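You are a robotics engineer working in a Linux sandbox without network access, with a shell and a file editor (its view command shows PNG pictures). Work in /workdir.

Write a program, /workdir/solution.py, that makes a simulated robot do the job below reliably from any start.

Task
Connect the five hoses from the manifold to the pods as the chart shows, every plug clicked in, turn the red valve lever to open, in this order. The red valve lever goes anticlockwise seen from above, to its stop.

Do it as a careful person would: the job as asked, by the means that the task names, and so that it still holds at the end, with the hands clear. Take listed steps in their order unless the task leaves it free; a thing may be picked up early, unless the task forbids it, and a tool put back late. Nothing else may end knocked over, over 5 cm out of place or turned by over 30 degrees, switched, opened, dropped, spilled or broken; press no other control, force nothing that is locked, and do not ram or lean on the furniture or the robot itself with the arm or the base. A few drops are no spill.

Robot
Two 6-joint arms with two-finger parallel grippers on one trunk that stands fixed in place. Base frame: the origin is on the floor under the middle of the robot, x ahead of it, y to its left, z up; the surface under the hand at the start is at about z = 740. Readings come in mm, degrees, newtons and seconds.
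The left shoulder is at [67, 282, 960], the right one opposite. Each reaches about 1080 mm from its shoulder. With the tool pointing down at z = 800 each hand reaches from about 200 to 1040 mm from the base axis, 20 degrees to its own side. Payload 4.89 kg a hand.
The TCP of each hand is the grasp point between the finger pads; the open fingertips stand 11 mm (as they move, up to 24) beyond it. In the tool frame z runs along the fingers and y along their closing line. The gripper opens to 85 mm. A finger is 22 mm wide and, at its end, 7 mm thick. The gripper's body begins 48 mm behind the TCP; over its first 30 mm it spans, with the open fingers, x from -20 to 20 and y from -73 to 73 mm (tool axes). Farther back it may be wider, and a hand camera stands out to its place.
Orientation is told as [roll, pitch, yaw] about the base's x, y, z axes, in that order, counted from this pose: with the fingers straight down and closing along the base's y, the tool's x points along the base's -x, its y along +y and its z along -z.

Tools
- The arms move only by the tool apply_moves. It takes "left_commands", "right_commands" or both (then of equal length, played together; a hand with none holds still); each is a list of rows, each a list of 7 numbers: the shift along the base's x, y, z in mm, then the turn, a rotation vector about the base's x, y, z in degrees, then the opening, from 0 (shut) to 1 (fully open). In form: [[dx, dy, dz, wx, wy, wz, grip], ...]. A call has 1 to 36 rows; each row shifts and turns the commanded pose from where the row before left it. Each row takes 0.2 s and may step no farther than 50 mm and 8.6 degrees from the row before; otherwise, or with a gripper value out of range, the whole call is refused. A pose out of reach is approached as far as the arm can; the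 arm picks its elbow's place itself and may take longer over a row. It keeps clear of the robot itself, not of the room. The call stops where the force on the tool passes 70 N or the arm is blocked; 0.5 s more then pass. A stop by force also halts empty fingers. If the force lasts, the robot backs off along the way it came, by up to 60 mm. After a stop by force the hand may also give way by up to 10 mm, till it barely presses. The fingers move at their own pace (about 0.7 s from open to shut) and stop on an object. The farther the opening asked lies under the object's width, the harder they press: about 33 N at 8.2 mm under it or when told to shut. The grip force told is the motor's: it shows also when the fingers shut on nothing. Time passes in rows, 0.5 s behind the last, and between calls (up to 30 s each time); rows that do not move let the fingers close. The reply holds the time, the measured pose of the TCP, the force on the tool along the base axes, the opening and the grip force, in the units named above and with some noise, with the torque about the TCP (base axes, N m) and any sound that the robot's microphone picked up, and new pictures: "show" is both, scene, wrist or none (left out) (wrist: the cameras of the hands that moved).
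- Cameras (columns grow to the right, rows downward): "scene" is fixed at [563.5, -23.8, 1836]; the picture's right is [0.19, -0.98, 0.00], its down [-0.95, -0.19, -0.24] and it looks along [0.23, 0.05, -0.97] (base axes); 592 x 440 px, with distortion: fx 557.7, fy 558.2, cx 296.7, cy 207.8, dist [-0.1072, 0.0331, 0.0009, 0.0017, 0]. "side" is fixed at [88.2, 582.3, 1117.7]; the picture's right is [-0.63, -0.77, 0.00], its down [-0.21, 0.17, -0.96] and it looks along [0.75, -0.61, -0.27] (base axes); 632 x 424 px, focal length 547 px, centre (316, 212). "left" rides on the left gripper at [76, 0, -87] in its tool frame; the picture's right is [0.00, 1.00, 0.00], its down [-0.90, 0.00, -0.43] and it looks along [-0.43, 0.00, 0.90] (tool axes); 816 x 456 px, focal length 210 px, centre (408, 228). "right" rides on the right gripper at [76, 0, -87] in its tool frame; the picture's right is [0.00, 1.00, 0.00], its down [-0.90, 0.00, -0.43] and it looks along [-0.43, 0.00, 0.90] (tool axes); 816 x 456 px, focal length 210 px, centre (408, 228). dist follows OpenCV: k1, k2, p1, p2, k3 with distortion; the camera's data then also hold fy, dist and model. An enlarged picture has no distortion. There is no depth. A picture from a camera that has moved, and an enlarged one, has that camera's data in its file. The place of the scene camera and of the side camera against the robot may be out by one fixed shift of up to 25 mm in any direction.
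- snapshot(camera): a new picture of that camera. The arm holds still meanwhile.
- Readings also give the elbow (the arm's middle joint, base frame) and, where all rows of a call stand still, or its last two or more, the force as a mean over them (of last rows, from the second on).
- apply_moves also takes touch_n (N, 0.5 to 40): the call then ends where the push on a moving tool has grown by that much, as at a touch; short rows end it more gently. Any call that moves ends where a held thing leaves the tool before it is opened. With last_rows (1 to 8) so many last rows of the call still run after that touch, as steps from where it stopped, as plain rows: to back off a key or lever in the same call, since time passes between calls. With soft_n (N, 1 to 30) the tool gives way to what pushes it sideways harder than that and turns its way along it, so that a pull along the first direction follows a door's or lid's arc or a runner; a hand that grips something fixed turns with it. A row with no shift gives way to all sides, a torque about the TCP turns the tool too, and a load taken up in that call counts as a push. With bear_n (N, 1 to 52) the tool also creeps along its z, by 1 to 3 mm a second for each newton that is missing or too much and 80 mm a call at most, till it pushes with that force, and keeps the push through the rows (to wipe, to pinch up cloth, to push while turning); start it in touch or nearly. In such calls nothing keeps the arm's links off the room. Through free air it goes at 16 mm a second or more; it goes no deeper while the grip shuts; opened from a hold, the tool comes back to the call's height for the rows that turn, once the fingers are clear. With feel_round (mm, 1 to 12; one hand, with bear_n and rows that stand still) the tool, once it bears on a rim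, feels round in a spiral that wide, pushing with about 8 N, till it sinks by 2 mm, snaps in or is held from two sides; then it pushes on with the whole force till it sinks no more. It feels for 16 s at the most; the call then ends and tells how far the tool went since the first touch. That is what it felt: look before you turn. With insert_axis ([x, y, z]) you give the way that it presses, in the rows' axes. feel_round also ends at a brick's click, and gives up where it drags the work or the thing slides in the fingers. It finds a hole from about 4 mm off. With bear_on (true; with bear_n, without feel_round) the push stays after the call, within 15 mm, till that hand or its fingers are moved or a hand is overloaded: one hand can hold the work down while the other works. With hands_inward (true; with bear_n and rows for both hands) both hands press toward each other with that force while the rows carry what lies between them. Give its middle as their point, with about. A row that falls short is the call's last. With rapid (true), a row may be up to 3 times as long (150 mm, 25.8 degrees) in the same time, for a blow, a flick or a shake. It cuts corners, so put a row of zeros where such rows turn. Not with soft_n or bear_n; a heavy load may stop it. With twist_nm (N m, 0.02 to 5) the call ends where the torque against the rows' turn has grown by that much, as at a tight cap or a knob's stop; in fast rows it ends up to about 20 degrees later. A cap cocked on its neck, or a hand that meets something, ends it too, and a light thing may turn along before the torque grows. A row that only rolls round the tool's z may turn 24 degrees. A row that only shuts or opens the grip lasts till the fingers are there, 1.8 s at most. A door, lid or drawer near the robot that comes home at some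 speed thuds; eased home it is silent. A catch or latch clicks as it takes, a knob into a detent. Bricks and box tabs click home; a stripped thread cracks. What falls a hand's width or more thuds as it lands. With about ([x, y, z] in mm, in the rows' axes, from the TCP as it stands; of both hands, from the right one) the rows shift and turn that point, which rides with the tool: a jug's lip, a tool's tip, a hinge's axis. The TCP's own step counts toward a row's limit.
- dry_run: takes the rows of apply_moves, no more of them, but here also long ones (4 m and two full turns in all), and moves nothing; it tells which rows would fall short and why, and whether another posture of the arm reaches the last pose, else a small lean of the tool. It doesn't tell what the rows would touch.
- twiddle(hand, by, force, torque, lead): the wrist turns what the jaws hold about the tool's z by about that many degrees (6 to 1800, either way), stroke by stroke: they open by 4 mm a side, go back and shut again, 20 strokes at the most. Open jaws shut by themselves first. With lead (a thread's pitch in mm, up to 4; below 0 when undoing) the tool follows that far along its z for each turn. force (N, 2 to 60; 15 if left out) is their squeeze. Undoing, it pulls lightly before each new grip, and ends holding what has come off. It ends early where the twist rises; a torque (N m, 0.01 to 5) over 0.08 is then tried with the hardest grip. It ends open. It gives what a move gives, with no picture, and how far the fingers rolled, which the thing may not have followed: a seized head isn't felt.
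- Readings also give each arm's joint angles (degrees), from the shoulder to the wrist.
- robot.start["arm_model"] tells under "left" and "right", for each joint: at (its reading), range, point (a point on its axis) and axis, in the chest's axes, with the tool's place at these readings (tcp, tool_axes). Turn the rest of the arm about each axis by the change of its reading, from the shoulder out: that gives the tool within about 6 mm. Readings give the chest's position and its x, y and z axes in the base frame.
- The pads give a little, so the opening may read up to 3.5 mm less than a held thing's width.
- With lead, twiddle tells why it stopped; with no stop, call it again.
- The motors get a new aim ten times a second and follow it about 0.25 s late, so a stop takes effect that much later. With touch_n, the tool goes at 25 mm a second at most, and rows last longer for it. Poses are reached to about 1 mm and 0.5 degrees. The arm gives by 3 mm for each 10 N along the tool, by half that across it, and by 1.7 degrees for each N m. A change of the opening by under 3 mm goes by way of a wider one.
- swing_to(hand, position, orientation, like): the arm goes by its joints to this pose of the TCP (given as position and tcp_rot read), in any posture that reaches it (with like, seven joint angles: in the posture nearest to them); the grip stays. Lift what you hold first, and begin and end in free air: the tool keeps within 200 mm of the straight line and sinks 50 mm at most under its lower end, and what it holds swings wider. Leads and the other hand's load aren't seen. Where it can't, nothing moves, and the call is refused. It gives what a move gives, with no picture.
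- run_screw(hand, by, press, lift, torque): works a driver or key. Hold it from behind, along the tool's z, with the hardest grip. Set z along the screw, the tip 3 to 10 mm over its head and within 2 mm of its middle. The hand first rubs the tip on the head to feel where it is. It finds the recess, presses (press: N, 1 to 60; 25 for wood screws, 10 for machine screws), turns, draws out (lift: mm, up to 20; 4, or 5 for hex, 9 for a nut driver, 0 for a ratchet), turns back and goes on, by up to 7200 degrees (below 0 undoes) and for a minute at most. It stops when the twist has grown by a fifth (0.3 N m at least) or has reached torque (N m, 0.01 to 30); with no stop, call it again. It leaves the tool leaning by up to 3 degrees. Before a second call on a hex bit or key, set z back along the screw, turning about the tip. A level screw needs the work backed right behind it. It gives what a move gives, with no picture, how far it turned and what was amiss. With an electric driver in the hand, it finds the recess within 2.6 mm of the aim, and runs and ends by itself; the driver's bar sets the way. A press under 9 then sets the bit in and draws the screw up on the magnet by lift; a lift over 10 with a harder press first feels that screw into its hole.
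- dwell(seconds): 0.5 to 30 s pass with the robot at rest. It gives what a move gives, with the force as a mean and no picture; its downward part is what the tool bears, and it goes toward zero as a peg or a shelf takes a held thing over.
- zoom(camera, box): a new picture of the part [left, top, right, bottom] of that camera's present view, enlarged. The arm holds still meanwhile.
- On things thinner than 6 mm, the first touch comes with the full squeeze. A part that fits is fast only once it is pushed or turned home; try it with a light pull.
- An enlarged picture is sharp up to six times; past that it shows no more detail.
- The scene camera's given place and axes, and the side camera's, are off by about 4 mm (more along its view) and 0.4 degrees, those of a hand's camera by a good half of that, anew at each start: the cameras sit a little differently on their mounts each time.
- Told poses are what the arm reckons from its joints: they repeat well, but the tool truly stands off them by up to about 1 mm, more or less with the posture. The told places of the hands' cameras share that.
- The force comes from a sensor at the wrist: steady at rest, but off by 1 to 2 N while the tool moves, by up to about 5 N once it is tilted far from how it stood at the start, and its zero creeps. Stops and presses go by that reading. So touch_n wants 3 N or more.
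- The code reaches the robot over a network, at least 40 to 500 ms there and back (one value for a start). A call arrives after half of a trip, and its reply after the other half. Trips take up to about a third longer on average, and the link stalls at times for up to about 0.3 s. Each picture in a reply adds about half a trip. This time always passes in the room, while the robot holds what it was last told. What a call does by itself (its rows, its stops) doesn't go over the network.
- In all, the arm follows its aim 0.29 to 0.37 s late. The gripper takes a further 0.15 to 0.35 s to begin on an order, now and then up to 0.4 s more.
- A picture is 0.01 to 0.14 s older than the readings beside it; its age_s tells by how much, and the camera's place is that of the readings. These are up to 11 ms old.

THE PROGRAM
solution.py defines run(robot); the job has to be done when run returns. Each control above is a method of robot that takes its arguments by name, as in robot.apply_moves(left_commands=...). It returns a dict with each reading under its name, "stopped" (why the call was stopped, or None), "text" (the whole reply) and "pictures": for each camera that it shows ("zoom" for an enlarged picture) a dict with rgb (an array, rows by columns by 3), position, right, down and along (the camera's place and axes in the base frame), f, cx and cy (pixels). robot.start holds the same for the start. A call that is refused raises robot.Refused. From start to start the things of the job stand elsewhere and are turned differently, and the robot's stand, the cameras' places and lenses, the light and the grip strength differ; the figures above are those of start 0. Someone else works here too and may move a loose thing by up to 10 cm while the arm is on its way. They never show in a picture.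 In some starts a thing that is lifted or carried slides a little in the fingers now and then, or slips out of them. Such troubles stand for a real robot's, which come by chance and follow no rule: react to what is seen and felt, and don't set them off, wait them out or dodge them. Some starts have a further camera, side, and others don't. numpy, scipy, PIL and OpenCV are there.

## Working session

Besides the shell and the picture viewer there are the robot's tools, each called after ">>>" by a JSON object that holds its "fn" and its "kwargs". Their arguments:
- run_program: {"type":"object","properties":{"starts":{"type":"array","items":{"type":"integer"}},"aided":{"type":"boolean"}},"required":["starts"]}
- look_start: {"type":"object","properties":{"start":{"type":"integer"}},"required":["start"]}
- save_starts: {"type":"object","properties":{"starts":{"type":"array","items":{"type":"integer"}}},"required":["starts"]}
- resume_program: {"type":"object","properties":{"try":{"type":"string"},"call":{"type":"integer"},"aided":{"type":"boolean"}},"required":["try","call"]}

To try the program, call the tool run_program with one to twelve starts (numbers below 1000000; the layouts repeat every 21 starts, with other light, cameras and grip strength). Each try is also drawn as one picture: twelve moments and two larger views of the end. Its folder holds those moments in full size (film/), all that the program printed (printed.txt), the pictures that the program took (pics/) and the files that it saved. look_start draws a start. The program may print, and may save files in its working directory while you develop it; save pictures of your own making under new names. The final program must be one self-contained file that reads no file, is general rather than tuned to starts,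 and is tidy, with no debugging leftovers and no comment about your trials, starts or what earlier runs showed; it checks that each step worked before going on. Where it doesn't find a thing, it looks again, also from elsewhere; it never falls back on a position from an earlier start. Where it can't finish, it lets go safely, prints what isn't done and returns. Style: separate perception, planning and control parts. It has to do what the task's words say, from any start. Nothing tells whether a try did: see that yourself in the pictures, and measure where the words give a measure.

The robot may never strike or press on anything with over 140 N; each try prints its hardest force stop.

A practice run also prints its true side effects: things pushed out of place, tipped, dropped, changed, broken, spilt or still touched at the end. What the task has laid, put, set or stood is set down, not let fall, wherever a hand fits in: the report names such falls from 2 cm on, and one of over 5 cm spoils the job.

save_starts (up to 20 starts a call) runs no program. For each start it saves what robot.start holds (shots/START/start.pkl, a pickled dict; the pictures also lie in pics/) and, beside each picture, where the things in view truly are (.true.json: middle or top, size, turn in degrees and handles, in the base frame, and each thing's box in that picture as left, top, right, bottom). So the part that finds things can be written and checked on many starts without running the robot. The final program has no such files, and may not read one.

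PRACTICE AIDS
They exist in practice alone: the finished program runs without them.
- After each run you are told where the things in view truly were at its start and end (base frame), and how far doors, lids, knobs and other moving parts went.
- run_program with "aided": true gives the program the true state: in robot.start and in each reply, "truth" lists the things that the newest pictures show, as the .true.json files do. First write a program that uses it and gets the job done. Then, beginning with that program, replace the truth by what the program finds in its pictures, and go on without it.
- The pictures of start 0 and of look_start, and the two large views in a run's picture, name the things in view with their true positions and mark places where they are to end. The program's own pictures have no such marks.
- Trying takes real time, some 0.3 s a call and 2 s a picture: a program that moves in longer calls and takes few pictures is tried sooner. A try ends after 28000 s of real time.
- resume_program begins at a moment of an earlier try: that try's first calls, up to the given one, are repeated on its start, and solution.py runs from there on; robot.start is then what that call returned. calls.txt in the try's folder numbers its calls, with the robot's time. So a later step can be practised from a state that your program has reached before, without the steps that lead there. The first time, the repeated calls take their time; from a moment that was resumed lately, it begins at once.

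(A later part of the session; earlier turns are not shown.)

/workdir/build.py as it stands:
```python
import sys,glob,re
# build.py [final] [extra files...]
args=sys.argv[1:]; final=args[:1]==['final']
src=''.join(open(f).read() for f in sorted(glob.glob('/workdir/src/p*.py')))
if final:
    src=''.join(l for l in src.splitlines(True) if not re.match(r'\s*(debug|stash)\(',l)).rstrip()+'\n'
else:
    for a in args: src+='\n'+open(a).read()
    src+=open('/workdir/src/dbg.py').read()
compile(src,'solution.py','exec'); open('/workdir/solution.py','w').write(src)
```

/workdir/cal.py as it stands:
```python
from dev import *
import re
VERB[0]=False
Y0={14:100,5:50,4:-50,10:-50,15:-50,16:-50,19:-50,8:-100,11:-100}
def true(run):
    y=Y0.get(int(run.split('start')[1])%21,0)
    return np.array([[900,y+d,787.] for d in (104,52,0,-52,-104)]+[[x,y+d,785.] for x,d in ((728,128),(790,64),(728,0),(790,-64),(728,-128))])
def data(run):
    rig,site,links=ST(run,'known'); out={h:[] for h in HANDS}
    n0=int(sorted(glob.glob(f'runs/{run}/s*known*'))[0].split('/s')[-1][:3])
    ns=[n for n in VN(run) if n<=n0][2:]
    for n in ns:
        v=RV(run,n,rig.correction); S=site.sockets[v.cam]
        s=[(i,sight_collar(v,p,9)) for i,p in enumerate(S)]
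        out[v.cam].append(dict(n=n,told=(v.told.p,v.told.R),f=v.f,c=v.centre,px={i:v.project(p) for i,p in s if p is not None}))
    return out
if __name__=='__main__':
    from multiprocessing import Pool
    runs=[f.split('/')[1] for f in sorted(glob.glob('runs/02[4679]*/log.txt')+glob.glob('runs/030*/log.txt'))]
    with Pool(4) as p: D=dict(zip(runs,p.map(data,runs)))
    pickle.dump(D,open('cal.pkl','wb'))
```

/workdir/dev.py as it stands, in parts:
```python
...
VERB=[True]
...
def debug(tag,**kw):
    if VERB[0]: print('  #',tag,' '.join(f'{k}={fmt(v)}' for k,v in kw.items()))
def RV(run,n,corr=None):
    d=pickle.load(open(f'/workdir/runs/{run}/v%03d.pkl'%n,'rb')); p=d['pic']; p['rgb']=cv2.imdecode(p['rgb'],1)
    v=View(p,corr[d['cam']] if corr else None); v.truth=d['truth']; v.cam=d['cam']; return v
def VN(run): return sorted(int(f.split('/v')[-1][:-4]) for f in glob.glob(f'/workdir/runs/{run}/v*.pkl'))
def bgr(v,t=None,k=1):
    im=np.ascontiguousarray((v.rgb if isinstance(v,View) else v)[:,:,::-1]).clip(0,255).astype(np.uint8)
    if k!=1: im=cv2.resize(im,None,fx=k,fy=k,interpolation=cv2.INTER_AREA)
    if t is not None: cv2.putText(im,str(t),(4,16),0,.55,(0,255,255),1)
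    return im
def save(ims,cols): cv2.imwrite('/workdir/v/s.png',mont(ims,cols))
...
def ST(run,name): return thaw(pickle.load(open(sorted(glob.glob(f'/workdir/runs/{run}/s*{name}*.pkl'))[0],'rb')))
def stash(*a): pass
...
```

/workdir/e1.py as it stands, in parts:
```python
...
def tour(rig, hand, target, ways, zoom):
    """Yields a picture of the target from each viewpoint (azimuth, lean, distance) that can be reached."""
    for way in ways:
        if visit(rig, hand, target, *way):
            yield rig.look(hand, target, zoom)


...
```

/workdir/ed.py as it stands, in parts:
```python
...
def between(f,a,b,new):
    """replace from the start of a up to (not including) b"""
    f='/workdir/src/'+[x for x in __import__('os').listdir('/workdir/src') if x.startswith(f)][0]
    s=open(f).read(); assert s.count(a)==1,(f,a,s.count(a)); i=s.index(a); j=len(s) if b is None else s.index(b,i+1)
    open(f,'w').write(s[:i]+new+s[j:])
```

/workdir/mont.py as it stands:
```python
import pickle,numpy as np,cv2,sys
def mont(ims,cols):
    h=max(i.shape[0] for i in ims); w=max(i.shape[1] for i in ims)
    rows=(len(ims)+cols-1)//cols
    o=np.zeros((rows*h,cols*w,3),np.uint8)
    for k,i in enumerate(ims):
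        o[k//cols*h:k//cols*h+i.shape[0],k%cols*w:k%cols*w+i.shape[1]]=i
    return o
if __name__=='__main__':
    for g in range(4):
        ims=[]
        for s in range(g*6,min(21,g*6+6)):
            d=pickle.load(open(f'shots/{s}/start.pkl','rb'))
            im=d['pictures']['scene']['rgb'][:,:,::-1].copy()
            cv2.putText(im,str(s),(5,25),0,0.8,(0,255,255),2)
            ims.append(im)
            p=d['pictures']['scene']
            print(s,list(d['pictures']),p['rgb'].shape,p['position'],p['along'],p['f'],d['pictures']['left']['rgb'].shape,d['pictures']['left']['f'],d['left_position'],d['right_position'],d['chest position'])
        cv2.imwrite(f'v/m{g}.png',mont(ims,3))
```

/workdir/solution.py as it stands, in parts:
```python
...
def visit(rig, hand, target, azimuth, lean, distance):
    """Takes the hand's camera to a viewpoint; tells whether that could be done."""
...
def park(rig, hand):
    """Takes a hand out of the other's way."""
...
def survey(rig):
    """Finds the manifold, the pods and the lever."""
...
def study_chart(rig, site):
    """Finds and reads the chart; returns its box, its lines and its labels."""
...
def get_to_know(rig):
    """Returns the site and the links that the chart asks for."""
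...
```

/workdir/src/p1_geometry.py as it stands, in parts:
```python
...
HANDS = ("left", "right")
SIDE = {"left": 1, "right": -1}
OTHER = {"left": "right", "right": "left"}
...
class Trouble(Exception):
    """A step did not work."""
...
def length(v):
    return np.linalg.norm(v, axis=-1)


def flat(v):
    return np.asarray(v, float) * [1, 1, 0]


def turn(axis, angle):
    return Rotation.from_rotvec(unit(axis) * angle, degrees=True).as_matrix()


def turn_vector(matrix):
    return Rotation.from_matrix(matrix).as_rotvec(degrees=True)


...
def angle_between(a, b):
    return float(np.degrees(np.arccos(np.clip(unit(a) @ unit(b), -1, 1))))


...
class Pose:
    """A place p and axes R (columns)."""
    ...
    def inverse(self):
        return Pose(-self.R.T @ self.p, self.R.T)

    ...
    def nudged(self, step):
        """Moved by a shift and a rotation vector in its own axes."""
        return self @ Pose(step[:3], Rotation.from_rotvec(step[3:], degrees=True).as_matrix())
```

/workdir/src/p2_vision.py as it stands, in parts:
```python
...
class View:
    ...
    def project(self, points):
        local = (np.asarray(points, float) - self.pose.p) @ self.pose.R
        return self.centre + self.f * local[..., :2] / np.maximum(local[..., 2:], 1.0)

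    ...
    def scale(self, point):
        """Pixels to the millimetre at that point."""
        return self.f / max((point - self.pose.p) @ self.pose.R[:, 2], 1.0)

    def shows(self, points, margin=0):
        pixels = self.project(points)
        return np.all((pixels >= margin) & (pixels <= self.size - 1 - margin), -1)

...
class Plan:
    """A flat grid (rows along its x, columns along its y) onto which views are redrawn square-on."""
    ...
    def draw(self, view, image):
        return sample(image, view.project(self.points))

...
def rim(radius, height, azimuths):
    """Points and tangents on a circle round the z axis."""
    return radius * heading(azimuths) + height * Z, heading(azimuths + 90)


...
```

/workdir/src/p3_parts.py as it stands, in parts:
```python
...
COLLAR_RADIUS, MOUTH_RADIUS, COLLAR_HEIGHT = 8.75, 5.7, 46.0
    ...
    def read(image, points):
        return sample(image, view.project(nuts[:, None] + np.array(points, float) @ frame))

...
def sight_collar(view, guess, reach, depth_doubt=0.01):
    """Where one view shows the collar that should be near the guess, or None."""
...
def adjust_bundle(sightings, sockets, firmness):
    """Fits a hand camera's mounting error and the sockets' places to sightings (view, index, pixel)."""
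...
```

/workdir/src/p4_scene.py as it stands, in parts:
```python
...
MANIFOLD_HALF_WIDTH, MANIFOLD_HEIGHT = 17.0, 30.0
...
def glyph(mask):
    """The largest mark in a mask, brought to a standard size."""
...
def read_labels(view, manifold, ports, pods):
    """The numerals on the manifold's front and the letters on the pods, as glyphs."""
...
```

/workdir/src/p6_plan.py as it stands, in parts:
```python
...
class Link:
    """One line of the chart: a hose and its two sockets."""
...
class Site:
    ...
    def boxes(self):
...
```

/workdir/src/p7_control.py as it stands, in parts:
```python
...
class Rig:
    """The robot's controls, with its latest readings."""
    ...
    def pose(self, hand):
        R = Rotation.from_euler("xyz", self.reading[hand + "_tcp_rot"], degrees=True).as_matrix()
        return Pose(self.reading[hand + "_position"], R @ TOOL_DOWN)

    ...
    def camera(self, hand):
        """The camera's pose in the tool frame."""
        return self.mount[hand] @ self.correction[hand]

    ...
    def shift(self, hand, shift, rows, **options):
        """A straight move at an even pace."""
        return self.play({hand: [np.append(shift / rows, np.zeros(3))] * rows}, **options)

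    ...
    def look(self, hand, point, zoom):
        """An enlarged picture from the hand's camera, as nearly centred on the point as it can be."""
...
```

```bash
cd /workdir && python3 - <<'EOF'
from cal import *
D=pickle.load(open('cal.pkl','rb'))
for run in D:
    T=true(run); s=run[:3]+run[-2:]
    for h in HANDS:
        def r(x):
            out=[]
            for d in D[run][h]:
                I=list(d['px']); px=np.array([d['px'][i] for i in I])
                l=(Pose(*d['told'])@Pose().nudged(x[:6])).inverse()(T[I]+x[6:9]); out.append(((d['c']+d['f']*(1+x[9]/100)*l[:,:2]/l[:,2:]-px)*l[:,2:]/d['f']).ravel())
            return np.concatenate(out)
        f=least_squares(r,np.zeros(10),loss='soft_l1',f_scale=.3)
        s+=' | %s t%s o%s f%.1f m%.2f'%(np.round(f.x[:3],1),np.round(f.x[3:6],1),np.round(f.x[6:9],1),f.x[9],np.median(abs(f.fun)))
    print(re.sub(' +',' ',s))
EOF
```

```text
02410 | [-1.6 0.8 4.9] t[0.2 0. 0.1] o[ 0.1 -0.4 -0.3] f-0.3 m0.22 | [1.6 0.7 6.3] t[ 0. -0.1 0.2] o[ 0.4 -0.6 1.6] f-0.4 m0.21
02418 | [ 1.4 -0.6 0.6] t[ 0.1 -0. 0.1] o[-0.2 -0.1 -0.2] f-0.3 m0.13 | [-2.7 -0.5 -1.2] t[-0.1 0.2 0.2] o[-0.1 0.5 1.2] f-0.7 m0.22
024t7 | [0.7 0.5 0.4] t[-0. -0. 0.] o[ 0.2 -0.5 -0.2] f-0.4 m0.13 | [0.7 1.1 0.5] t[-0.2 -0.1 0.1] o[-0.5 -0.1 0.4] f-0.4 m0.13
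02619 | [ 2.2 -0.2 -4.4] t[-0.1 -0.1 0.2] o[-0.7 0.4 -2.2] f-0.1 m0.11 | [-0.8 -0.1 0.1] t[-0.1 -0.2 -0.2] o[-0.7 0.3 1. ] f-0.4 m0.11
026t4 | [-0. -0.9 0.5] t[-0.1 0.2 -0.1] o[ 0.4 -0.7 -0.5] f-0.1 m0.12 | [-2. -1. 1.1] t[-0.2 -0.1 0. ] o[-0.3 -1. 0.2] f-0.1 m0.22
026t6 | [-1.1 0.6 -0.7] t[-0.2 0.1 -0. ] o[-0.3 -0.4 0.3] f-0.6 m0.18 | [ 1.8 -1.6 -5.7] t[-0.3 -0. -0.1] o[-0.7 -0.8 0.8] f-0.2 m0.11
026t9 | [ 0.3 -1.1 1.5] t[-0. -0.1 0. ] o[ 0.3 -0.3 0.6] f-0.6 m0.17 | [-2.2 0.8 -1.6] t[-0.1 0.1 -0.2] o[-0.4 -0.3 0.4] f-0.7 m0.16
027t0 | [ 0.3 -4.8 3.6] t[-0.6 -0.1 0. ] o[ 0.2 -0.8 -1.1] f-0.4 m0.22 | [ 1.2 1. -0.8] t[-0.5 0.3 -0.1] o[ 0.6 -1.4 1.1] f-0.5 m0.23
027t1 | [1.4 0.9 0.1] t[-0.1 0.2 -0.1] o[ 0.2 -0.3 -0.2] f-0.4 m0.15 | [-1.4 -2.3 -1.5] t[-0.4 0. 0.1] o[-0.3 -1.7 -1.6] f0.1 m0.28
02714 | [ 0.1 -0.9 -0.9] t[-0.1 0.1 0.1] o[-0.6 -0.3 -0.1] f-0.4 m0.08 | [-1.6 -0.1 -0.8] t[-0.1 -0. 0.2] o[0.6 0.5 0.5] f-0.1 m0.12
027t8 | [1.6 2.7 2.7] t[0. 0.1 0.1] o[-0.4 0.2 -0.6] f-0.1 m0.14 | [ 0.8 -1. -0.2] t[-0.1 0.1 0.1] o[ 0.3 -0.9 1.1] f-0.3 m0.18
02923 | [ 0.7 -2.2 2.2] t[-0.1 0.1 0.2] o[ 0.8 -0.2 -1.3] f-0.6 m0.24 | [-0.6 0.2 2.3] t[-0.2 0.1 0.2] o[-0.3 -1.1 2.1] f-0.9 m0.20
02924 | [-3.3 -2.2 1.3] t[-0. -0. 0.1] o[ 0.9 1. -0.5] f-0.8 m0.18 | [1.2 0.3 5. ] t[-0.4 0.1 0.1] o[ 0.5 -0.7 2.1] f-0.5 m0.12
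02926 | [2. 0.5 4.8] t[ 0.1 0. -0.3] o[1.3 0.5 0.2] f-0.8 m0.23 | [ 1.5 3. -4.2] t[-0. 0.1 -0.3] o[-1. 0.4 1.6] f-0.1 m0.17
02932 | [-1.8 -2.7 6.1] t[-0.3 0.1 -0. ] o[ 1. -0. -0.5] f-0.3 m0.14 | [-1.5 -2.4 -1.6] t[-0.3 -0.1 -0.1] o[-0.4 -1.2 0.2] f-0.3 m0.28
02935 | [ 1.4 -1.2 3. ] t[-0.1 -0.1 0. ] o[-0. -0. 0.3] f-0.6 m0.13 | [ 0.9 -0.7 1.7] t[ 0.4 -0.2 0. ] o[-1.5 0.1 1.3] f-0.2 m0.13
02936 | [ 1.1 0.9 -2.7] t[-0.1 0.3 0.1] o[-0.8 -0.4 -1. ] f-0.0 m0.15 | [0.7 0.1 1.5] t[0.2 0.1 0.2] o[ 0.3 -0.7 1.7] f-0.6 m0.20
03033 | [-1.7 -2.8 0.4] t[-0.1 0.2 0. ] o[-0.1 0.1 -0.2] f-0.5 m0.11 | [0.5 0.2 2. ] t[-0.2 -0.1 0. ] o[-0. 1.2 0.6] f-0.5 m0.15
03034 | [ 1.6 -2.7 -3.5] t[-0.2 0. 0.1] o[0.6 0.3 0. ] f-0.5 m0.16 | [-2.1 0.5 2.1] t[-0.2 -0.1 0.1] o[ 0.9 -0.6 1.1] f-0.8 m0.16
03037 | [ 0.8 -0.2 1.1] t[ 0.1 -0.1 -0.2] o[-0.5 -0.8 -0.2] f-0.0 m0.09 | [-0.8 1.1 -3. ] t[-0.3 -0.1 -0.1] o[-1.5 0.3 0.3] f-0.3 m0.14
03038 | [ 1. -1.1 2.4] t[-0.1 -0.1 -0.1] o[ 0.4 0.3 -0.1] f-0.4 m0.14 | [-1. -4. -3.8] t[0. 0.2 0.1] o[0.4 0.5 0.2] f-0.3 m0.20
03041 | [0.1 1.9 1.1] t[-0.3 -0.2 0. ] o[-0.3 -0.9 -0.1] f-0.6 m0.11 | [0.9 1.4 0.7] t[-0.2 0.2 0.1] o[-1.2 0.1 0.9] f-0.4 m0.10
03056 | [ 2.7 -3.5 -0.3] t[-0.5 -0.1 -0.2] o[ 0.7 -0. -3.2] f-1.0 m0.33 | [-1.5 -3. -4.5] t[-0.5 0.2 0.1] o[ 0.5 -0.8 -0.1] f0.4 m0.27
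03077 | [ 1.3 -6. -1.9] t[-0.8 0. 0. ] o[-0.5 -0.3 -3.4] f-0.9 m0.37 | [-0.3 -0.7 -1.8] t[-0.3 0.2 0. ] o[-0.3 -0. 1.2] f0.1 m0.13
```

```bash
cd /workdir && python3 - <<'EOF'
from cal import *
run='030_start56'
rig,site,links=ST(run,'known'); ims=[]
for n in (7,9,11,13):
    v=RV(run,n,rig.correction)
    for i,p in enumerate(site.sockets['left']):
        c=sight_collar(v,p,9)
        if c is None: ims.append(np.zeros((150,150,3),np.uint8)); continue
        px=v.project(c); k=150/(34*v.scale(c))
        M=np.array([[k,0,75-k*px[0]],[0,k,75-k*px[1]]])
        im=cv2.warpAffine(bgr(255*(v.rgb/255)**.7),M,(150,150),flags=cv2.INTER_CUBIC)
        for q in v.project(c+rim(COLLAR_RADIUS,0,np.arange(0,360,20.))[0]): cv2.circle(im,tuple(int(a) for a in np.round((M@[*q,1])*16)),12,(255,0,255),-1,cv2.LINE_AA,4)
        ims.append(im)
save(ims,10)
EOF
```

```text
(no output)
```

View /workdir/v/s.png

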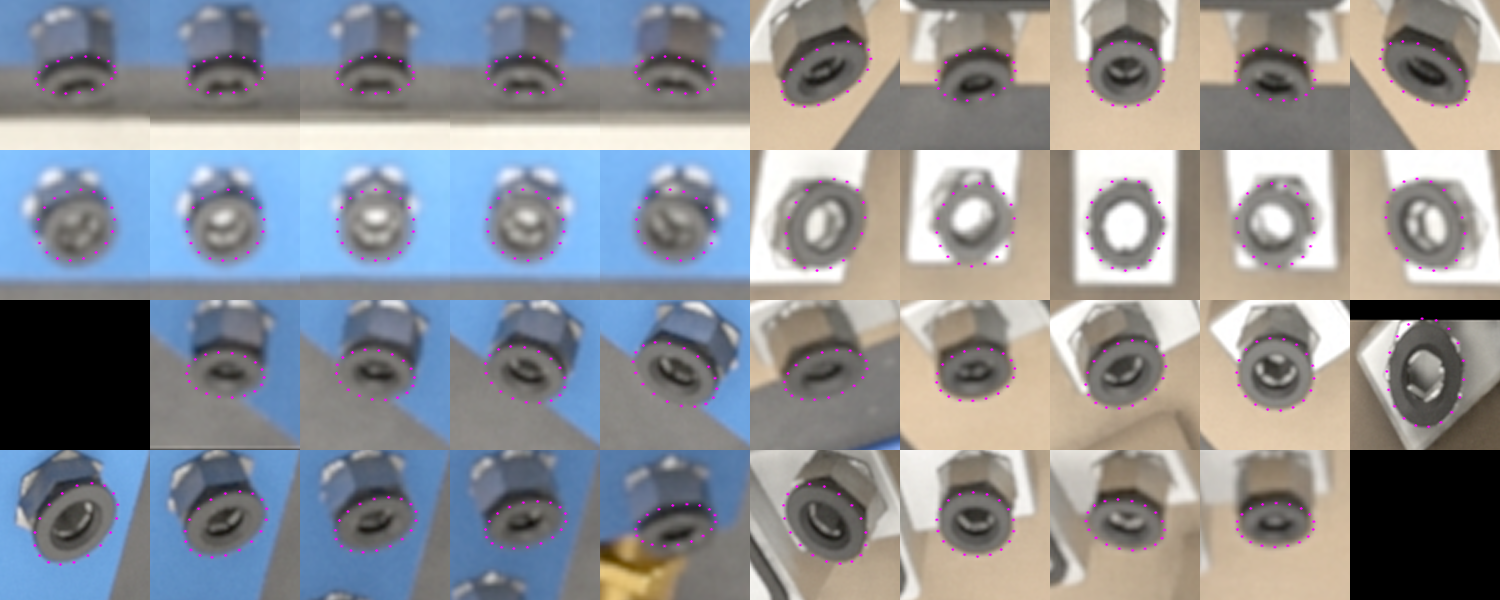

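```bash
cd /workdir && cat ed.py && python3 - <<'EOF'
from ed import *
between('p8','def calibrate(rig, site, hand):','def get_to_know(rig):','''def close_ups(rig, hand, places):
    """Enlarged pictures of the places that the hand's camera sees well from where it is, by their index."""
    eye, views = rig.pose(hand) @ rig.camera(hand), {}
    for index, place in enumerate(places):
        right, down, depth = eye.inverse()(place)
        if angle_between(eye.p - place, Z) < 66 and abs(right) < 1.1 * depth and -depth < down < 0.05 * depth:
            taken = [view for view in views.values() if view.shows(place, 22 * view.scale(place)) and view.scale(place) > 3]
            views[index] = taken[0] if taken else rig.look(hand, place, min(depth / 55, 6))
    return views


def calibrate(rig, site, hand):
    """Measures the sockets, and how the hand's camera sits on its mount, from several sides."""
    side, stations = SIDE[hand], []
    ways = [(-68, 0, 180, 48, 270), (-50, 0, 180, 8, 380), (-55, -70, -125, 25, 210), (-18, 100, 80, 30, 210),
            (-45, 10, 150, 4, 280), (-55, 0, 180, 25, 300), (-20, 40, 100, 20, 300)]
    park(rig, OTHER[hand])
    for x, out, azimuth, lean, distance in ways:
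        if visit(rig, hand, site.sockets[hand].mean(0) + (x, side * out, 0), side * azimuth, lean, distance):
            stations.append(close_ups(rig, hand, site.sockets[hand]))
        if len(stations) < 4:
            continue
        pictures = [(view, index) for station in stations for index, view in station.items()]
        for reach in (9, 5):
            sighted = [(view, index, sight_collar(view, site.sockets[hand][index], reach)) for view, index in pictures]
            sighted = [(view, index, view.project(place)) for view, index, place in sighted if place is not None]
            rig.correction[hand], site.sockets[hand], spread = adjust_bundle(sighted, site.sockets[hand], 0.05)
            for view, _ in pictures:
                view.pose = view.told @ rig.correction[hand]
        counts = np.bincount([index for _, index, _ in sighted], minlength=len(site.sockets[hand]))
        debug("calibrate", counts=counts, spread=spread, fix=rig.correction[hand], turn=turn_vector(rig.correction[hand].R), sockets=site.sockets[hand].T)
        if counts.min() >= 2 and spread < 0.3:
            return
    raise Trouble(f"the {hand} hand cannot make out all the sockets")


''')
EOF
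grep -n "def read_labels" -A48 src/p4_scene.py; grep -n "def glyph" -A22 src/p4_scene.py; grep -h match_labels runs/02[4679]*/log.txt runs/030*/log.txt | awk '{print}' | sed 's/.*diagonal=//' | paste - - | head -30
```

```text
def sub(f,a,b):
    f='/workdir/src/'+[x for x in __import__('os').listdir('/workdir/src') if x.startswith(f)][0]
    s=open(f).read(); assert s.count(a)==1,(f,a,s.count(a)); open(f,'w').write(s.replace(a,b))
def between(f,a,b,new):
    """replace from the start of a up to (not including) b"""
    f='/workdir/src/'+[x for x in __import__('os').listdir('/workdir/src') if x.startswith(f)][0]
    s=open(f).read(); assert s.count(a)==1,(f,a,s.count(a)); i=s.index(a); j=len(s) if b is None else s.index(b,i+1)
    open(f,'w').write(s[:i]+new+s[j:])
74:def read_labels(view, manifold, ports, pods):
75-    """The numerals on the manifold's front and the letters on the pods, as glyphs."""
76-    def marks(pose, half, sign):
77-        grey = sign * Plan(pose, half, 14, 0.5).draw(view, view.rgb)[..., 0]
78-        return glyph(grey > np.percentile(grey, [4, 96]).mean())
79-
80-    drop = [-MANIFOLD_HALF_WIDTH, 0, MANIFOLD_HEIGHT / 2 - COLLAR_HEIGHT]
81-    front, top = manifold.R @ turn(Y, -90) @ turn(Z, 180), manifold.R @ turn(Z, 180)
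82-    return ([marks(Pose(port + manifold.R @ drop, front), 12, 1) for port in ports],
83-            [marks(Pose(pod, top), 14, -1) for pod in pods])
84-
85-
86-def match_labels(on_chart, on_things):
87-    """For each label of the chart, the thing that bears it; a near tie goes to the same order."""
88-    likeness = np.array(on_chart) @ np.array(on_things).T
89-    debug("match_labels", diagonal=np.diag(likeness), rest=(likeness - np.eye(5)).max())
90-    return linear_sum_assignment(-likeness - 0.3 * np.eye(len(likeness)))[1]
91-
92-
93-def chart_plan(foot, width):
94-    sheet = foot @ Pose(R=turn(Y, CHART_LEAN - 90)) @ Pose([CHART_HEIGHT / 2, 0, 0], turn(Z, 180))
95-    return Plan(sheet, CHART_HEIGHT / 2 - 8, width / 2 - 8, 1.0)
96-
97-
98-def chart_bars(plan, view):
99-    """The blue bar that stands for the manifold on the chart."""
100-    return blobs(plan.opened(plan.closed(plan.mask(view, "blue"), 12), 14), 8000)
101-
102-
103-def find_chart(view, manifold):
104-    """The level frame at the middle of the chart's foot and the chart's width, or None."""
105-    plan = Plan(manifold @ Pose([140, 0, 0]), 155, 480, 1.5)
106-    grey = plan.draw(view, view.smooth).min(-1)
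107-    sheets = blobs(plan.opened(plan.closed(plan.opened(grey > 0.65 * np.percentile(grey, 95), 5), 12), 12), 8000)
108-    if not sheets:
109-        return None
110-    columns = np.flatnonzero(sheets[0].any(0))
111-    edge = plan.place(np.c_[sheets[0].argmax(0)[columns], columns])
112-    lines = [np.abs(np.cross(unit(b - a), edge - a)[:, 2]) < 3 for a, b in zip(edge[::8], edge[80::8])]
113-    edge = edge[max(lines, key=np.sum)] if lines else edge[:1]
114-    if length(edge[-1] - edge[0]) < 200:
115-        return None
116-    foot = facing_robot(edge.mean(0), np.linalg.svd(edge - edge.mean(0), full_matrices=False)[2][0])
117-    plan = chart_plan(foot, 700)
118-    bars = chart_bars(plan, view)
119-    if not bars:
120-        return None
121-    middle, _, width, _ = plan.oblong(bars[0])
122-    return foot @ Pose(foot.inverse()(middle) * Y), width + 2 * CHART_MARGIN
64:def glyph(mask):
65-    """The largest mark in a mask, brought to a standard size."""
66-    marks = blobs(mask)
67-    if not marks:
68-        return np.zeros(256)
69-    box = marks[0][ndimage.find_objects(marks[0].astype(int))[0]]
70-    small = cv2.GaussianBlur(cv2.resize(box.astype(np.float32), (16, 16), interpolation=cv2.INTER_AREA), (0, 0), 0.7)
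71-    return unit(small.ravel() - small.mean())
72-
73-
74-def read_labels(view, manifold, ports, pods):
75-    """The numerals on the manifold's front and the letters on the pods, as glyphs."""
76-    def marks(pose, half, sign):
77-        grey = sign * Plan(pose, half, 14, 0.5).draw(view, view.rgb)[..., 0]
78-        return glyph(grey > np.percentile(grey, [4, 96]).mean())
79-
80-    drop = [-MANIFOLD_HALF_WIDTH, 0, MANIFOLD_HEIGHT / 2 - COLLAR_HEIGHT]
81-    front, top = manifold.R @ turn(Y, -90) @ turn(Z, 180), manifold.R @ turn(Z, 180)
82-    return ([marks(Pose(port + manifold.R @ drop, front), 12, 1) for port in ports],
83-            [marks(Pose(pod, top), 14, -1) for pod in pods])
84-
85-
86-def match_labels(on_chart, on_things):
[0.97 0.87 0.88 0.97 0.44] rest=0.52	[0.99 0.93 0.98 0.99 0.98] rest=0.68
[0.94 0.95 0.89 0.96 0.89] rest=0.54	[0.97 0.97 0.99 0.98 0.95] rest=0.67
[0.9  0.92 0.89 0.96 0.84] rest=0.50	[0.99 0.99 0.99 0.98 0.98] rest=0.71
[0.76 0.51 0.78 0.7  0.41] rest=0.33	[0.99 0.99 0.98 0.93 0.93] rest=0.72
[0.91 0.58 0.85 0.71 0.28] rest=0.44	[0.98 0.96 0.98 0.95 0.99] rest=0.70
[0.97 0.94 0.93 0.95 0.9 ] rest=0.54	[0.99 0.98 0.97 0.97 0.98] rest=0.67
[0.74 0.59 0.78 0.92 0.29] rest=0.34	[0.97 0.97 0.99 0.96 0.99] rest=0.73
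[0.95 0.88 0.92 0.95 0.81] rest=0.54	[0.98 0.95 1.   0.98 0.98] rest=0.68
[0.9  0.81 0.88 0.92 0.89] rest=0.56	[0.98 0.95 0.99 0.96 0.96] rest=0.68
[0.93 0.88 0.89 0.93 0.47] rest=0.52	[0.99 0.97 0.98 0.98 0.94] rest=0.71
[0.94 0.92 0.87 0.96 0.94] rest=0.56	[0.99 0.98 0.99 0.95 0.98] rest=0.69
[0.93 0.91 0.89 0.93 0.41] rest=0.51	[0.98 0.97 0.99 0.98 0.97] rest=0.66
[0.75 0.81 0.91 0.93 0.4 ] rest=0.51	[0.99 0.96 0.98 0.97 0.96] rest=0.71
[0.94 0.93 0.91 0.95 0.68] rest=0.55	[0.98 0.98 0.99 0.99 0.99] rest=0.67
[0.92 0.88 0.9  0.95 0.9 ] rest=0.54	[0.98 0.98 0.99 0.98 0.99] rest=0.71
[0.95 0.92 0.91 0.95 0.88] rest=0.52	[0.94 0.98 0.96 0.97 0.96] rest=0.69
[0.94 0.95 0.94 0.97 0.9 ] rest=0.57	[0.98 0.97 0.99 0.98 0.94] rest=0.66
[0.92 0.91 0.83 0.96 0.45] rest=0.56	[0.98 0.98 0.99 0.98 0.97] rest=0.69
[0.93 0.93 0.93 0.97 0.93] rest=0.54	[0.99 0.98 1.   0.95 0.98] rest=0.68
[0.94 0.9  0.95 0.96 0.89] rest=0.58	[1.   0.97 0.99 0.96 0.96] rest=0.66
[0.96 0.94 0.96 0.95 0.88] rest=0.57	[0.99 0.95 0.97 0.99 0.98] rest=0.67
[0.93 0.89 0.9  0.94 0.82] rest=0.56	[0.98 0.99 0.98 0.97 0.98] rest=0.70
[0.95 0.41 0.83 0.77 0.44] rest=0.47	[0.98 0.99 0.99 1.   0.97] rest=0.70
[0.16 0.75 0.74 0.77 0.31] rest=0.39	[0.98 0.97 0.98 0.99 0.98] rest=0.73
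```

```bash
cd /workdir && python3 - <<'EOF'
from ed import *
between('p4','def read_labels(','def match_labels','''def read_label(view, pose, half, sign):
    """The light (sign 1) or dark (sign -1) mark on a flat place, as a glyph."""
    grey = sign * Plan(pose, half, 14, 0.5).draw(view, view.rgb)[..., 0]
    return glyph(grey > np.percentile(grey, [4, 96]).mean())


def read_numerals(view, manifold, ports):
    """The labels on the manifold's front, under its ports."""
    drop = manifold.R @ [-MANIFOLD_HALF_WIDTH, 0, MANIFOLD_HEIGHT / 2 - COLLAR_HEIGHT]
    return [read_label(view, Pose(port + drop, manifold.R @ turn(Y, -90) @ turn(Z, 180)), 12, 1) for port in ports]


def read_letters(view, manifold, pods):
    """The labels on top of the pods."""
    return [read_label(view, Pose(pod, manifold.R @ turn(Z, 180)), 14, -1) for pod in pods]


''')
between('p8','def get_to_know(rig):','# ======================================================================================\n# Control: connecting','''def study_labels(rig, site):
    """Reads the labels of the ports and of the pods."""
    for hand, lean, distance in (("right", 48, 270), ("left", 48, 270), ("right", 40, 340), ("left", 40, 340)):
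        park(rig, OTHER[hand])
        ports = site.sockets[hand][:5]
        for view in tour(rig, hand, site.sockets[hand].mean(0) - 68 * X, [(180, lean, distance)], 1.8):
            return (read_numerals(rig.look(hand, ports[2], 3.6), site.manifold, ports),
                    read_letters(view, site.manifold, site.pods))
    raise Trouble("the labels cannot be seen")


def get_to_know(rig):
    """Returns the site and the links that the chart asks for."""
    site = survey(rig)
    rig.room.solids = site.boxes()
    chart, lines, *labels = study_chart(rig, site)
    rig.room.solids.append(chart)
    rough = site.sockets["left"]
    calibrate(rig, site, "left")
    site.sockets["right"] = site.sockets["left"]
    calibrate(rig, site, "right")
    site.shift(flat(np.mean(site.sockets["left"] - rough, 0)))
    rig.room.solids = site.boxes() + [chart]
    ports, pods = map(match_labels, labels, study_labels(rig, site))
    return site, [Link(colour, int(ports[i]), 5 + int(pods[j])) for colour, (i, j) in lines.items()]


''')
EOF
cat > x_know.py <<'EOF'
def run(robot):
    rig=Rig(robot)
    for h in HANDS:
        for s in (-1,1): rig.look(h, rig.pose(h)([0,s*44,0]), 5)
    site, links = get_to_know(rig)
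    stash("known", rig, site, links)
EOF
python3 build.py x_know.py
```

```text
(no output)
```

>>> {"fn": "run_program", "kwargs": {"starts": [56,77,38,32,1,23], "aided": true}}

```text
start 56: the program ran to its end; ended at 80 s after 77 calls; force stops 0; side effects: none; picture: runs/031_start56/film.png
truly, at the start (base frame, mm): red hose middle [892.0, -145.0, 744.0]; red hose plug middle [786.0, -140.0, 747.0], turned -50.0 degrees; red hose plug middle [814.0, -174.0, 747.0], turned -50.0 degrees; yellow hose middle [877.0, 456.0, 744.0]; yellow hose plug middle [770.0, 447.0, 747.0], turned -73.0 degrees; yellow hose plug middle [783.0, 405.0, 747.0], turned -73.0 degrees; green hose middle [743.0, -191.0, 744.0]; green hose plug middle [637.0, -171.0, 747.0], turned -63.0 degrees; green hose plug middle [658.0, -210.0, 747.0], turned -62.0 degrees; blue hose middle [762.0, 358.0, 744.0]; blue hose plug middle [656.0, 371.0, 747.0], turned -86.0 degrees; blue hose plug middle [659.0, 327.0, 747.0], turned -86.0 degrees; white hose middle [780.0, 529.0, 744.0]; white hose plug middle [675.0, 546.0, 747.0], turned -87.0 degrees; white hose plug middle [677.0, 502.0, 747.0], turned -87.0 degrees; red valve lever middle [856.0, -70.0, 785.0], turned to 0.0 degrees (shut 0.0, open 90.0)
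truly, at the end (base frame, mm): red hose middle [892.0, -145.0, 744.0]; red hose plug middle [786.0, -140.0, 747.0], turned -50.0 degrees; red hose plug middle [814.0, -174.0, 747.0], turned -50.0 degrees; yellow hose middle [877.0, 456.0, 744.0]; yellow hose plug middle [770.0, 447.0, 747.0], turned -73.0 degrees; yellow hose plug middle [783.0, 405.0, 747.0], turned -73.0 degrees; green hose middle [743.0, -191.0, 744.0]; green hose plug middle [637.0, -171.0, 747.0], turned -63.0 degrees; green hose plug middle [658.0, -210.0, 747.0], turned -62.0 degrees; blue hose middle [762.0, 358.0, 744.0]; blue hose plug middle [656.0, 371.0, 747.0], turned -86.0 degrees; blue hose plug middle [659.0, 327.0, 747.0], turned -86.0 degrees; white hose middle [780.0, 529.0, 744.0]; white hose plug middle [675.0, 546.0, 747.0], turned -87.0 degrees; white hose plug middle [677.0, 502.0, 747.0], turned -87.0 degrees; red valve lever middle [856.0, -70.0, 785.0], turned to 0.0 degrees (shut 0.0, open 90.0)
truly, parts that move: red valve lever turns from 0 (shut) to 90 (open) degrees: 0 at the start, 0 to 0 on the way, 0 at the end
real 94 s cpu 15 s

start 77: the program ran to its end; ended at 106 s after 85 calls; force stops 0; side effects: none; picture: runs/031_start77/film.png
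truly, at the start (base frame, mm): red hose middle [892.0, -146.0, 744.0]; red hose plug middle [786.0, -141.0, 747.0], turned -51.0 degrees; red hose plug middle [814.0, -174.0, 747.0], turned -50.0 degrees; yellow hose middle [877.0, 456.0, 744.0]; yellow hose plug middle [770.0, 447.0, 747.0], turned -74.0 degrees; yellow hose plug middle [783.0, 405.0, 747.0], turned -74.0 degrees; green hose middle [743.0, -191.0, 744.0]; green hose plug middle [637.0, -171.0, 747.0], turned -63.0 degrees; green hose plug middle [658.0, -210.0, 747.0], turned -62.0 degrees; blue hose middle [762.0, 357.0, 744.0]; blue hose plug middle [656.0, 371.0, 747.0], turned -86.0 degrees; blue hose plug middle [660.0, 327.0, 747.0], turned -86.0 degrees; white hose middle [781.0, 529.0, 744.0]; white hose plug middle [675.0, 546.0, 747.0], turned -87.0 degrees; white hose plug middle [677.0, 502.0, 747.0], turned -87.0 degrees; red valve lever middle [856.0, -70.0, 785.0], turned to 0.0 degrees (shut 0.0, open 90.0)
truly, at the end (base frame, mm): red hose middle [892.0, -146.0, 744.0]; red hose plug middle [786.0, -141.0, 747.0], turned -51.0 degrees; red hose plug middle [814.0, -174.0, 747.0], turned -50.0 degrees; yellow hose middle [877.0, 456.0, 744.0]; yellow hose plug middle [770.0, 447.0, 747.0], turned -74.0 degrees; yellow hose plug middle [783.0, 405.0, 747.0], turned -74.0 degrees; green hose middle [743.0, -191.0, 744.0]; green hose plug middle [637.0, -171.0, 747.0], turned -63.0 degrees; green hose plug middle [658.0, -210.0, 747.0], turned -62.0 degrees; blue hose middle [762.0, 357.0, 744.0]; blue hose plug middle [656.0, 371.0, 747.0], turned -86.0 degrees; blue hose plug middle [660.0, 327.0, 747.0], turned -86.0 degrees; white hose middle [781.0, 529.0, 744.0]; white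 hose plug middle [675.0, 546.0, 747.0], turned -87.0 degrees; white hose plug middle [677.0, 502.0, 747.0], turned -87.0 degrees; red valve lever middle [856.0, -70.0, 785.0], turned to 0.0 degrees (shut 0.0, open 90.0)
truly, parts that move: red valve lever turns from 0 (shut) to 90 (open) degrees: 0 at the start, 0 to 0 on the way, 0 at the end
real 103 s cpu 15 s

start 38: the program ran to its end; ended at 102 s after 75 calls; force stops 0; side effects: none; picture: runs/031_start38/film.png
truly, at the start (base frame, mm): red hose middle [842.0, -285.0, 748.0]; red hose plug middle [757.0, -230.0, 750.0], turned 49.0 degrees; red hose plug middle [745.0, -252.0, 748.0], turned 79.0 degrees; yellow hose middle [830.0, 280.0, 744.0]; yellow hose plug middle [743.0, 341.0, 747.0], turned -114.0 degrees; yellow hose plug middle [724.0, 302.0, 747.0], turned -112.0 degrees; green hose middle [757.0, -359.0, 744.0]; green hose plug middle [653.0, -380.0, 747.0], turned -67.0 degrees; green hose plug middle [669.0, -421.0, 747.0], turned -66.0 degrees; blue hose middle [757.0, 224.0, 744.0]; blue hose plug middle [653.0, 256.0, 747.0], turned -95.0 degrees; blue hose plug middle [651.0, 212.0, 747.0], turned -96.0 degrees; white hose middle [849.0, 486.0, 744.0]; white hose plug middle [752.0, 440.0, 747.0], turned -52.0 degrees; white hose plug middle [779.0, 405.0, 747.0], turned -52.0 degrees; red valve lever middle [856.0, -170.0, 785.0], turned to 0.0 degrees (shut 0.0, open 90.0)
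truly, at the end (base frame, mm): red hose middle [842.0, -285.0, 748.0]; red hose plug middle [757.0, -230.0, 750.0], turned 49.0 degrees; red hose plug middle [745.0, -252.0, 748.0], turned 79.0 degrees; yellow hose middle [830.0, 280.0, 744.0]; yellow hose plug middle [743.0, 341.0, 747.0], turned -114.0 degrees; yellow hose plug middle [724.0, 302.0, 747.0], turned -112.0 degrees; green hose middle [757.0, -359.0, 744.0]; green hose plug middle [653.0, -380.0, 747.0], turned -67.0 degrees; green hose plug middle [669.0, -421.0, 747.0], turned -66.0 degrees; blue hose middle [757.0, 224.0, 744.0]; blue hose plug middle [653.0, 256.0, 747.0], turned -95.0 degrees; blue hose plug middle [651.0, 212.0, 747.0], turned -96.0 degrees; white hose middle [849.0, 486.0, 744.0]; white hose plug middle [752.0, 440.0, 747.0], turned -52.0 degrees; white hose plug middle [779.0, 405.0, 747.0], turned -52.0 degrees; red valve lever middle [856.0, -170.0, 785.0], turned to 0.0 degrees (shut 0.0, open 90.0)
truly, parts that move: red valve lever turns from 0 (shut) to 90 (open) degrees: 0 at the start, 0 to 0 on the way, 0 at the end
real 97 s cpu 14 s

start 32: the program ran to its end; ended at 88 s after 76 calls; force stops 0; side effects: none; picture: runs/031_start32/film.png
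truly, at the start (base frame, mm): red hose middle [890.0, -504.0, 744.0]; red hose plug middle [785.0, -484.0, 747.0], turned -89.0 degrees; red hose plug middle [786.0, -528.0, 747.0], turned -89.0 degrees; yellow hose middle [753.0, 226.0, 744.0]; yellow hose plug middle [646.0, 231.0, 747.0], turned -81.0 degrees; yellow hose plug middle [653.0, 188.0, 747.0], turned -81.0 degrees; green hose middle [756.0, -443.0, 744.0]; green hose plug middle [650.0, -425.0, 747.0], turned -88.0 degrees; green hose plug middle [652.0, -469.0, 747.0], turned -88.0 degrees; blue hose middle [883.0, 107.0, 744.0]; blue hose plug middle [793.0, 165.0, 747.0], turned -111.0 degrees; blue hose plug middle [777.0, 124.0, 747.0], turned -111.0 degrees; white hose middle [790.0, 315.0, 744.0]; white hose plug middle [690.0, 354.0, 747.0], turned -99.0 degrees; white hose plug middle [683.0, 311.0, 747.0], turned -99.0 degrees; red valve lever middle [856.0, -270.0, 785.0], turned to 0.0 degrees (shut 0.0, open 90.0)
truly, at the end (base frame, mm): red hose middle [890.0, -504.0, 744.0]; red hose plug middle [785.0, -484.0, 747.0], turned -89.0 degrees; red hose plug middle [786.0, -528.0, 747.0], turned -89.0 degrees; yellow hose middle [753.0, 226.0, 744.0]; yellow hose plug middle [646.0, 231.0, 747.0], turned -81.0 degrees; yellow hose plug middle [653.0, 188.0, 747.0], turned -81.0 degrees; green hose middle [756.0, -443.0, 744.0]; green hose plug middle [650.0, -425.0, 747.0], turned -88.0 degrees; green hose plug middle [652.0, -469.0, 747.0], turned -88.0 degrees; blue hose middle [883.0, 107.0, 744.0]; blue hose plug middle [793.0, 165.0, 747.0], turned -111.0 degrees; blue hose plug middle [777.0, 124.0, 747.0], turned -111.0 degrees; white hose middle [790.0, 315.0, 744.0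]; white hose plug middle [690.0, 354.0, 747.0], turned -99.0 degrees; white hose plug middle [683.0, 311.0, 747.0], turned -99.0 degrees; red valve lever middle [856.0, -270.0, 785.0], turned to 0.0 degrees (shut 0.0, open 90.0)
truly, parts that move: red valve lever turns from 0 (shut) to 90 (open) degrees: 0 at the start, 0 to 0 on the way, 0 at the end
real 91 s cpu 14 s

start 1: the program ran to its end; ended at 83 s after 75 calls; force stops 0; side effects: none; picture: runs/031_start1/film.png
truly, at the start (base frame, mm): red hose middle [879.0, -249.0, 745.0]; red hose plug middle [773.0, -223.0, 747.0], turned -74.0 degrees; red hose plug middle [785.0, -265.0, 747.0], turned -73.0 degrees; yellow hose middle [862.0, 257.0, 744.0]; yellow hose plug middle [782.0, 327.0, 747.0], turned -119.0 degrees; yellow hose plug middle [760.0, 289.0, 747.0], turned -119.0 degrees; green hose middle [868.0, -466.0, 744.0]; green hose plug middle [767.0, -434.0, 747.0], turned -96.0 degrees; green hose plug middle [762.0, -478.0, 747.0], turned -96.0 degrees; blue hose middle [753.0, 263.0, 750.0]; blue hose plug middle [651.0, 285.0, 748.0], turned -91.0 degrees; blue hose plug middle [650.0, 241.0, 748.0], turned -92.0 degrees; white hose middle [890.0, 383.0, 744.0]; white hose plug middle [796.0, 434.0, 747.0], turned -107.0 degrees; white hose plug middle [783.0, 392.0, 747.0], turned -107.0 degrees; red valve lever middle [856.0, -170.0, 785.0], turned to 0.0 degrees (shut 0.0, open 90.0)
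truly, at the end (base frame, mm): red hose middle [879.0, -249.0, 745.0]; red hose plug middle [773.0, -223.0, 747.0], turned -74.0 degrees; red hose plug middle [785.0, -265.0, 747.0], turned -73.0 degrees; yellow hose middle [862.0, 257.0, 744.0]; yellow hose plug middle [782.0, 327.0, 747.0], turned -119.0 degrees; yellow hose plug middle [760.0, 289.0, 747.0], turned -119.0 degrees; green hose middle [868.0, -466.0, 744.0]; green hose plug middle [767.0, -434.0, 747.0], turned -96.0 degrees; green hose plug middle [762.0, -478.0, 747.0], turned -96.0 degrees; blue hose middle [753.0, 263.0, 750.0]; blue hose plug middle [651.0, 285.0, 748.0], turned -91.0 degrees; blue hose plug middle [650.0, 241.0, 748.0], turned -92.0 degrees; white hose middle [890.0, 383.0, 744.0]; white hose plug middle [796.0, 434.0, 747.0], turned -107.0 degrees; white hose plug middle [783.0, 392.0, 747.0], turned -107.0 degrees; red valve lever middle [856.0, -170.0, 785.0], turned to 0.0 degrees (shut 0.0, open 90.0)
truly, parts that move: red valve lever turns from 0 (shut) to 90 (open) degrees: 0 at the start, 0 to 0 on the way, 0 at the end
real 95 s cpu 14 s

start 23: the program ran to its end; ended at 93 s after 73 calls; force stops 0; side effects: none; picture: runs/031_start23/film.png
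truly, at the start (base frame, mm): red hose middle [798.0, -217.0, 744.0]; red hose plug middle [692.0, -229.0, 747.0], turned -71.0 degrees; red hose plug middle [706.0, -271.0, 747.0], turned -71.0 degrees; yellow hose middle [853.0, 373.0, 746.0]; yellow hose plug middle [767.0, 315.0, 747.0], turned -50.0 degrees; yellow hose plug middle [753.0, 369.0, 748.0], turned -96.0 degrees; green hose middle [834.0, -444.0, 744.0]; green hose plug middle [747.0, -383.0, 747.0], turned -113.0 degrees; green hose plug middle [729.0, -424.0, 747.0], turned -113.0 degrees; blue hose middle [811.0, 242.0, 744.0]; blue hose plug middle [708.0, 269.0, 747.0], turned -93.0 degrees; blue hose plug middle [706.0, 225.0, 747.0], turned -93.0 degrees; white hose middle [751.0, 384.0, 744.0]; white hose plug middle [647.0, 410.0, 747.0], turned -92.0 degrees; white hose plug middle [645.0, 366.0, 747.0], turned -92.0 degrees; red valve lever middle [856.0, -170.0, 785.0], turned to 0.0 degrees (shut 0.0, open 90.0)
truly, at the end (base frame, mm): red hose middle [798.0, -217.0, 744.0]; red hose plug middle [692.0, -229.0, 747.0], turned -71.0 degrees; red hose plug middle [706.0, -271.0, 747.0], turned -71.0 degrees; yellow hose middle [853.0, 373.0, 746.0]; yellow hose plug middle [767.0, 315.0, 747.0], turned -50.0 degrees; yellow hose plug middle [753.0, 369.0, 748.0], turned -96.0 degrees; green hose middle [834.0, -444.0, 744.0]; green hose plug middle [747.0, -383.0, 747.0], turned -113.0 degrees; green hose plug middle [729.0, -424.0, 747.0], turned -113.0 degrees; blue hose middle [811.0, 242.0, 744.0]; blue hose plug middle [708.0, 269.0, 747.0], turned -93.0 degrees; blue hose plug middle [706.0, 225.0, 747.0], turned -93.0 degrees; white hose middle [751.0, 384.0, 744.0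]; white hose plug middle [647.0, 410.0, 747.0], turned -92.0 degrees; white hose plug middle [645.0, 366.0, 747.0], turned -92.0 degrees; red valve lever middle [856.0, -170.0, 785.0], turned to 0.0 degrees (shut 0.0, open 90.0)
truly, parts that move: red valve lever turns from 0 (shut) to 90 (open) degrees: 0 at the start, 0 to 0 on the way, 0 at the end
real 95 s cpu 14 s
```

```bash
cd /workdir && cat > calsum.py <<'EOF'
import glob,re,sys,numpy as np
for f in sorted(glob.glob(f'runs/{sys.argv[1]}*/log.txt')):
    t=open(f).read()
    out=[]
    for m in re.finditer(r'# calibrate counts=\[(.*?)\] spread=(\S+) fix=\[(.*?)\]\^.*?turn=\[(.*?)\] sockets=\[\[(.*?)\]\n \[(.*?)\]\n \[(.*?)\]\]',t):
        y=np.array(m.group(6).split(),float); z=np.array(m.group(7).split(),float); x=np.array(m.group(5).split(),float)
        out.append('%s sp%s fix[%s] w%.1f/%.1f dx%.1f z%.1f/%.1f'%(m.group(1).replace(' ',''),m.group(2),' '.join(m.group(3).split()),y[0]-y[4],y[5]-y[9],x[2]-x[7],z[:5].mean(),z[5:].mean()))
    print(f[5:16],' | '.join(out))
EOF
python3 calsum.py 031; grep -h match_labels runs/031*/log.txt | sed 's/.*diagonal=//' | paste - -
cat > cal2.py <<'EOF'
from dev import *
VERB[0]=False
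def crops(run,hand,S=130):
    rig,site,links=ST(run,'known'); ims=[]; stations={}
    for n in VN(run)[6:-2]:
        v=RV(run,n,rig.correction)
        if v.cam==hand: stations.setdefault(tuple(np.round(v.told.p/15)),[]).append(v)
    for vs in stations.values():
        for i,p in enumerate(site.sockets[hand]):
            v=[v for v in vs if v.shows(p,14*v.scale(p))]
            c=sight_collar(v[0],p,5) if v else None
            if not v: ims.append(np.zeros((S,S,3),np.uint8)); continue
            v=v[0]; px=v.project(p); k=S/(30*v.scale(p))
            M=np.array([[k,0,S/2-k*px[0]],[0,k,S/2-k*px[1]]])
            im=cv2.warpAffine(bgr(255*(v.rgb/255)**.7),M,(S,S),flags=cv2.INTER_CUBIC)
            if c is not None:
                for q in v.project(c+rim(COLLAR_RADIUS,0,np.arange(0,360,20.))[0]): cv2.circle(im,tuple(int(a) for a in np.round((M@[*q,1])*16)),12,(255,0,255),-1,cv2.LINE_AA,4)
                cv2.putText(im,'%.1f'%(length(v.project(c)-px)/v.scale(p)),(2,12),0,.45,(0,255,255),1)
            ims.append(im)
    return ims
EOF
python3 - <<'EOF'
from cal2 import *
save(crops('031_start56','left')+crops('031_start38','right'),10)
EOF
```

```text
031_start1/ 3344444443 sp0.03 fix[2. 1.4 -0.8] w208.1/256.2 dx172.0 z786.7/784.7 | 3443324444 sp0.06 fix[-1.1 0.6 -1.1] w207.8/255.9 dx171.9 z786.9/785.0
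031_start23 3344444442 sp0.07 fix[-0.4 -1.2 1.5] w207.8/255.9 dx172.1 z785.6/783.9 | 4443324444 sp0.07 fix[-1.4 -0.5 1.4] w207.9/256.0 dx171.9 z788.3/786.2
031_start32 4444434443 sp0.06 fix[-1.6 -2.4 5.] w208.1/256.4 dx172.1 z787.1/784.9 | 4443324444 sp0.04 fix[-1.4 -0.9 -1.5] w207.8/255.8 dx171.9 z787.2/785.3
031_start38 3344444442 sp0.04 fix[1.4 -0.3 1.] w208.5/256.7 dx172.4 z787.1/784.8 | 4443324444 sp0.06 fix[0.6 -3.5 -3.5] w207.7/255.4 dx171.7 z787.2/785.3
031_start56 3344444442 sp0.07 fix[3.8 1.8 -2.6] w207.3/256.0 dx171.5 z787.3/784.9 | 4444434334 sp0.05 fix[-1.2 0.6 -2.7] w207.2/255.3 dx171.3 z789.2/786.1
031_start77 3344444443 sp0.07 fix[1. -1.1 -3.9] w208.0/256.0 dx172.0 z785.7/783.8 | 4444434443 sp0.06 fix[-0.2 -0.1 -2.4] w208.4/256.7 dx172.4 z788.6/786.5
[0.94 0.92 0.92 0.95 0.91] rest=0.51	[0.99 0.99 0.99 0.96 0.97] rest=0.70
[0.89 0.82 0.71 0.87 0.37] rest=0.47	[0.99 0.98 1.   0.98 0.98] rest=0.69
[0.91 0.84 0.89 0.96 0.9 ] rest=0.56	[0.98 0.93 0.97 0.99 0.98] rest=0.67
[0.96 0.94 0.94 0.97 0.96] rest=0.59	[0.98 0.97 0.98 0.98 0.99] rest=0.71
[0.89 0.64 0.72 0.69 0.46] rest=0.38	[0.98 0.98 0.97 0.99 0.98] rest=0.70
[0.12 0.21 0.47 0.53 0.07] rest=0.36	[0.98 0.93 0.98 0.96 0.99] rest=0.69
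```

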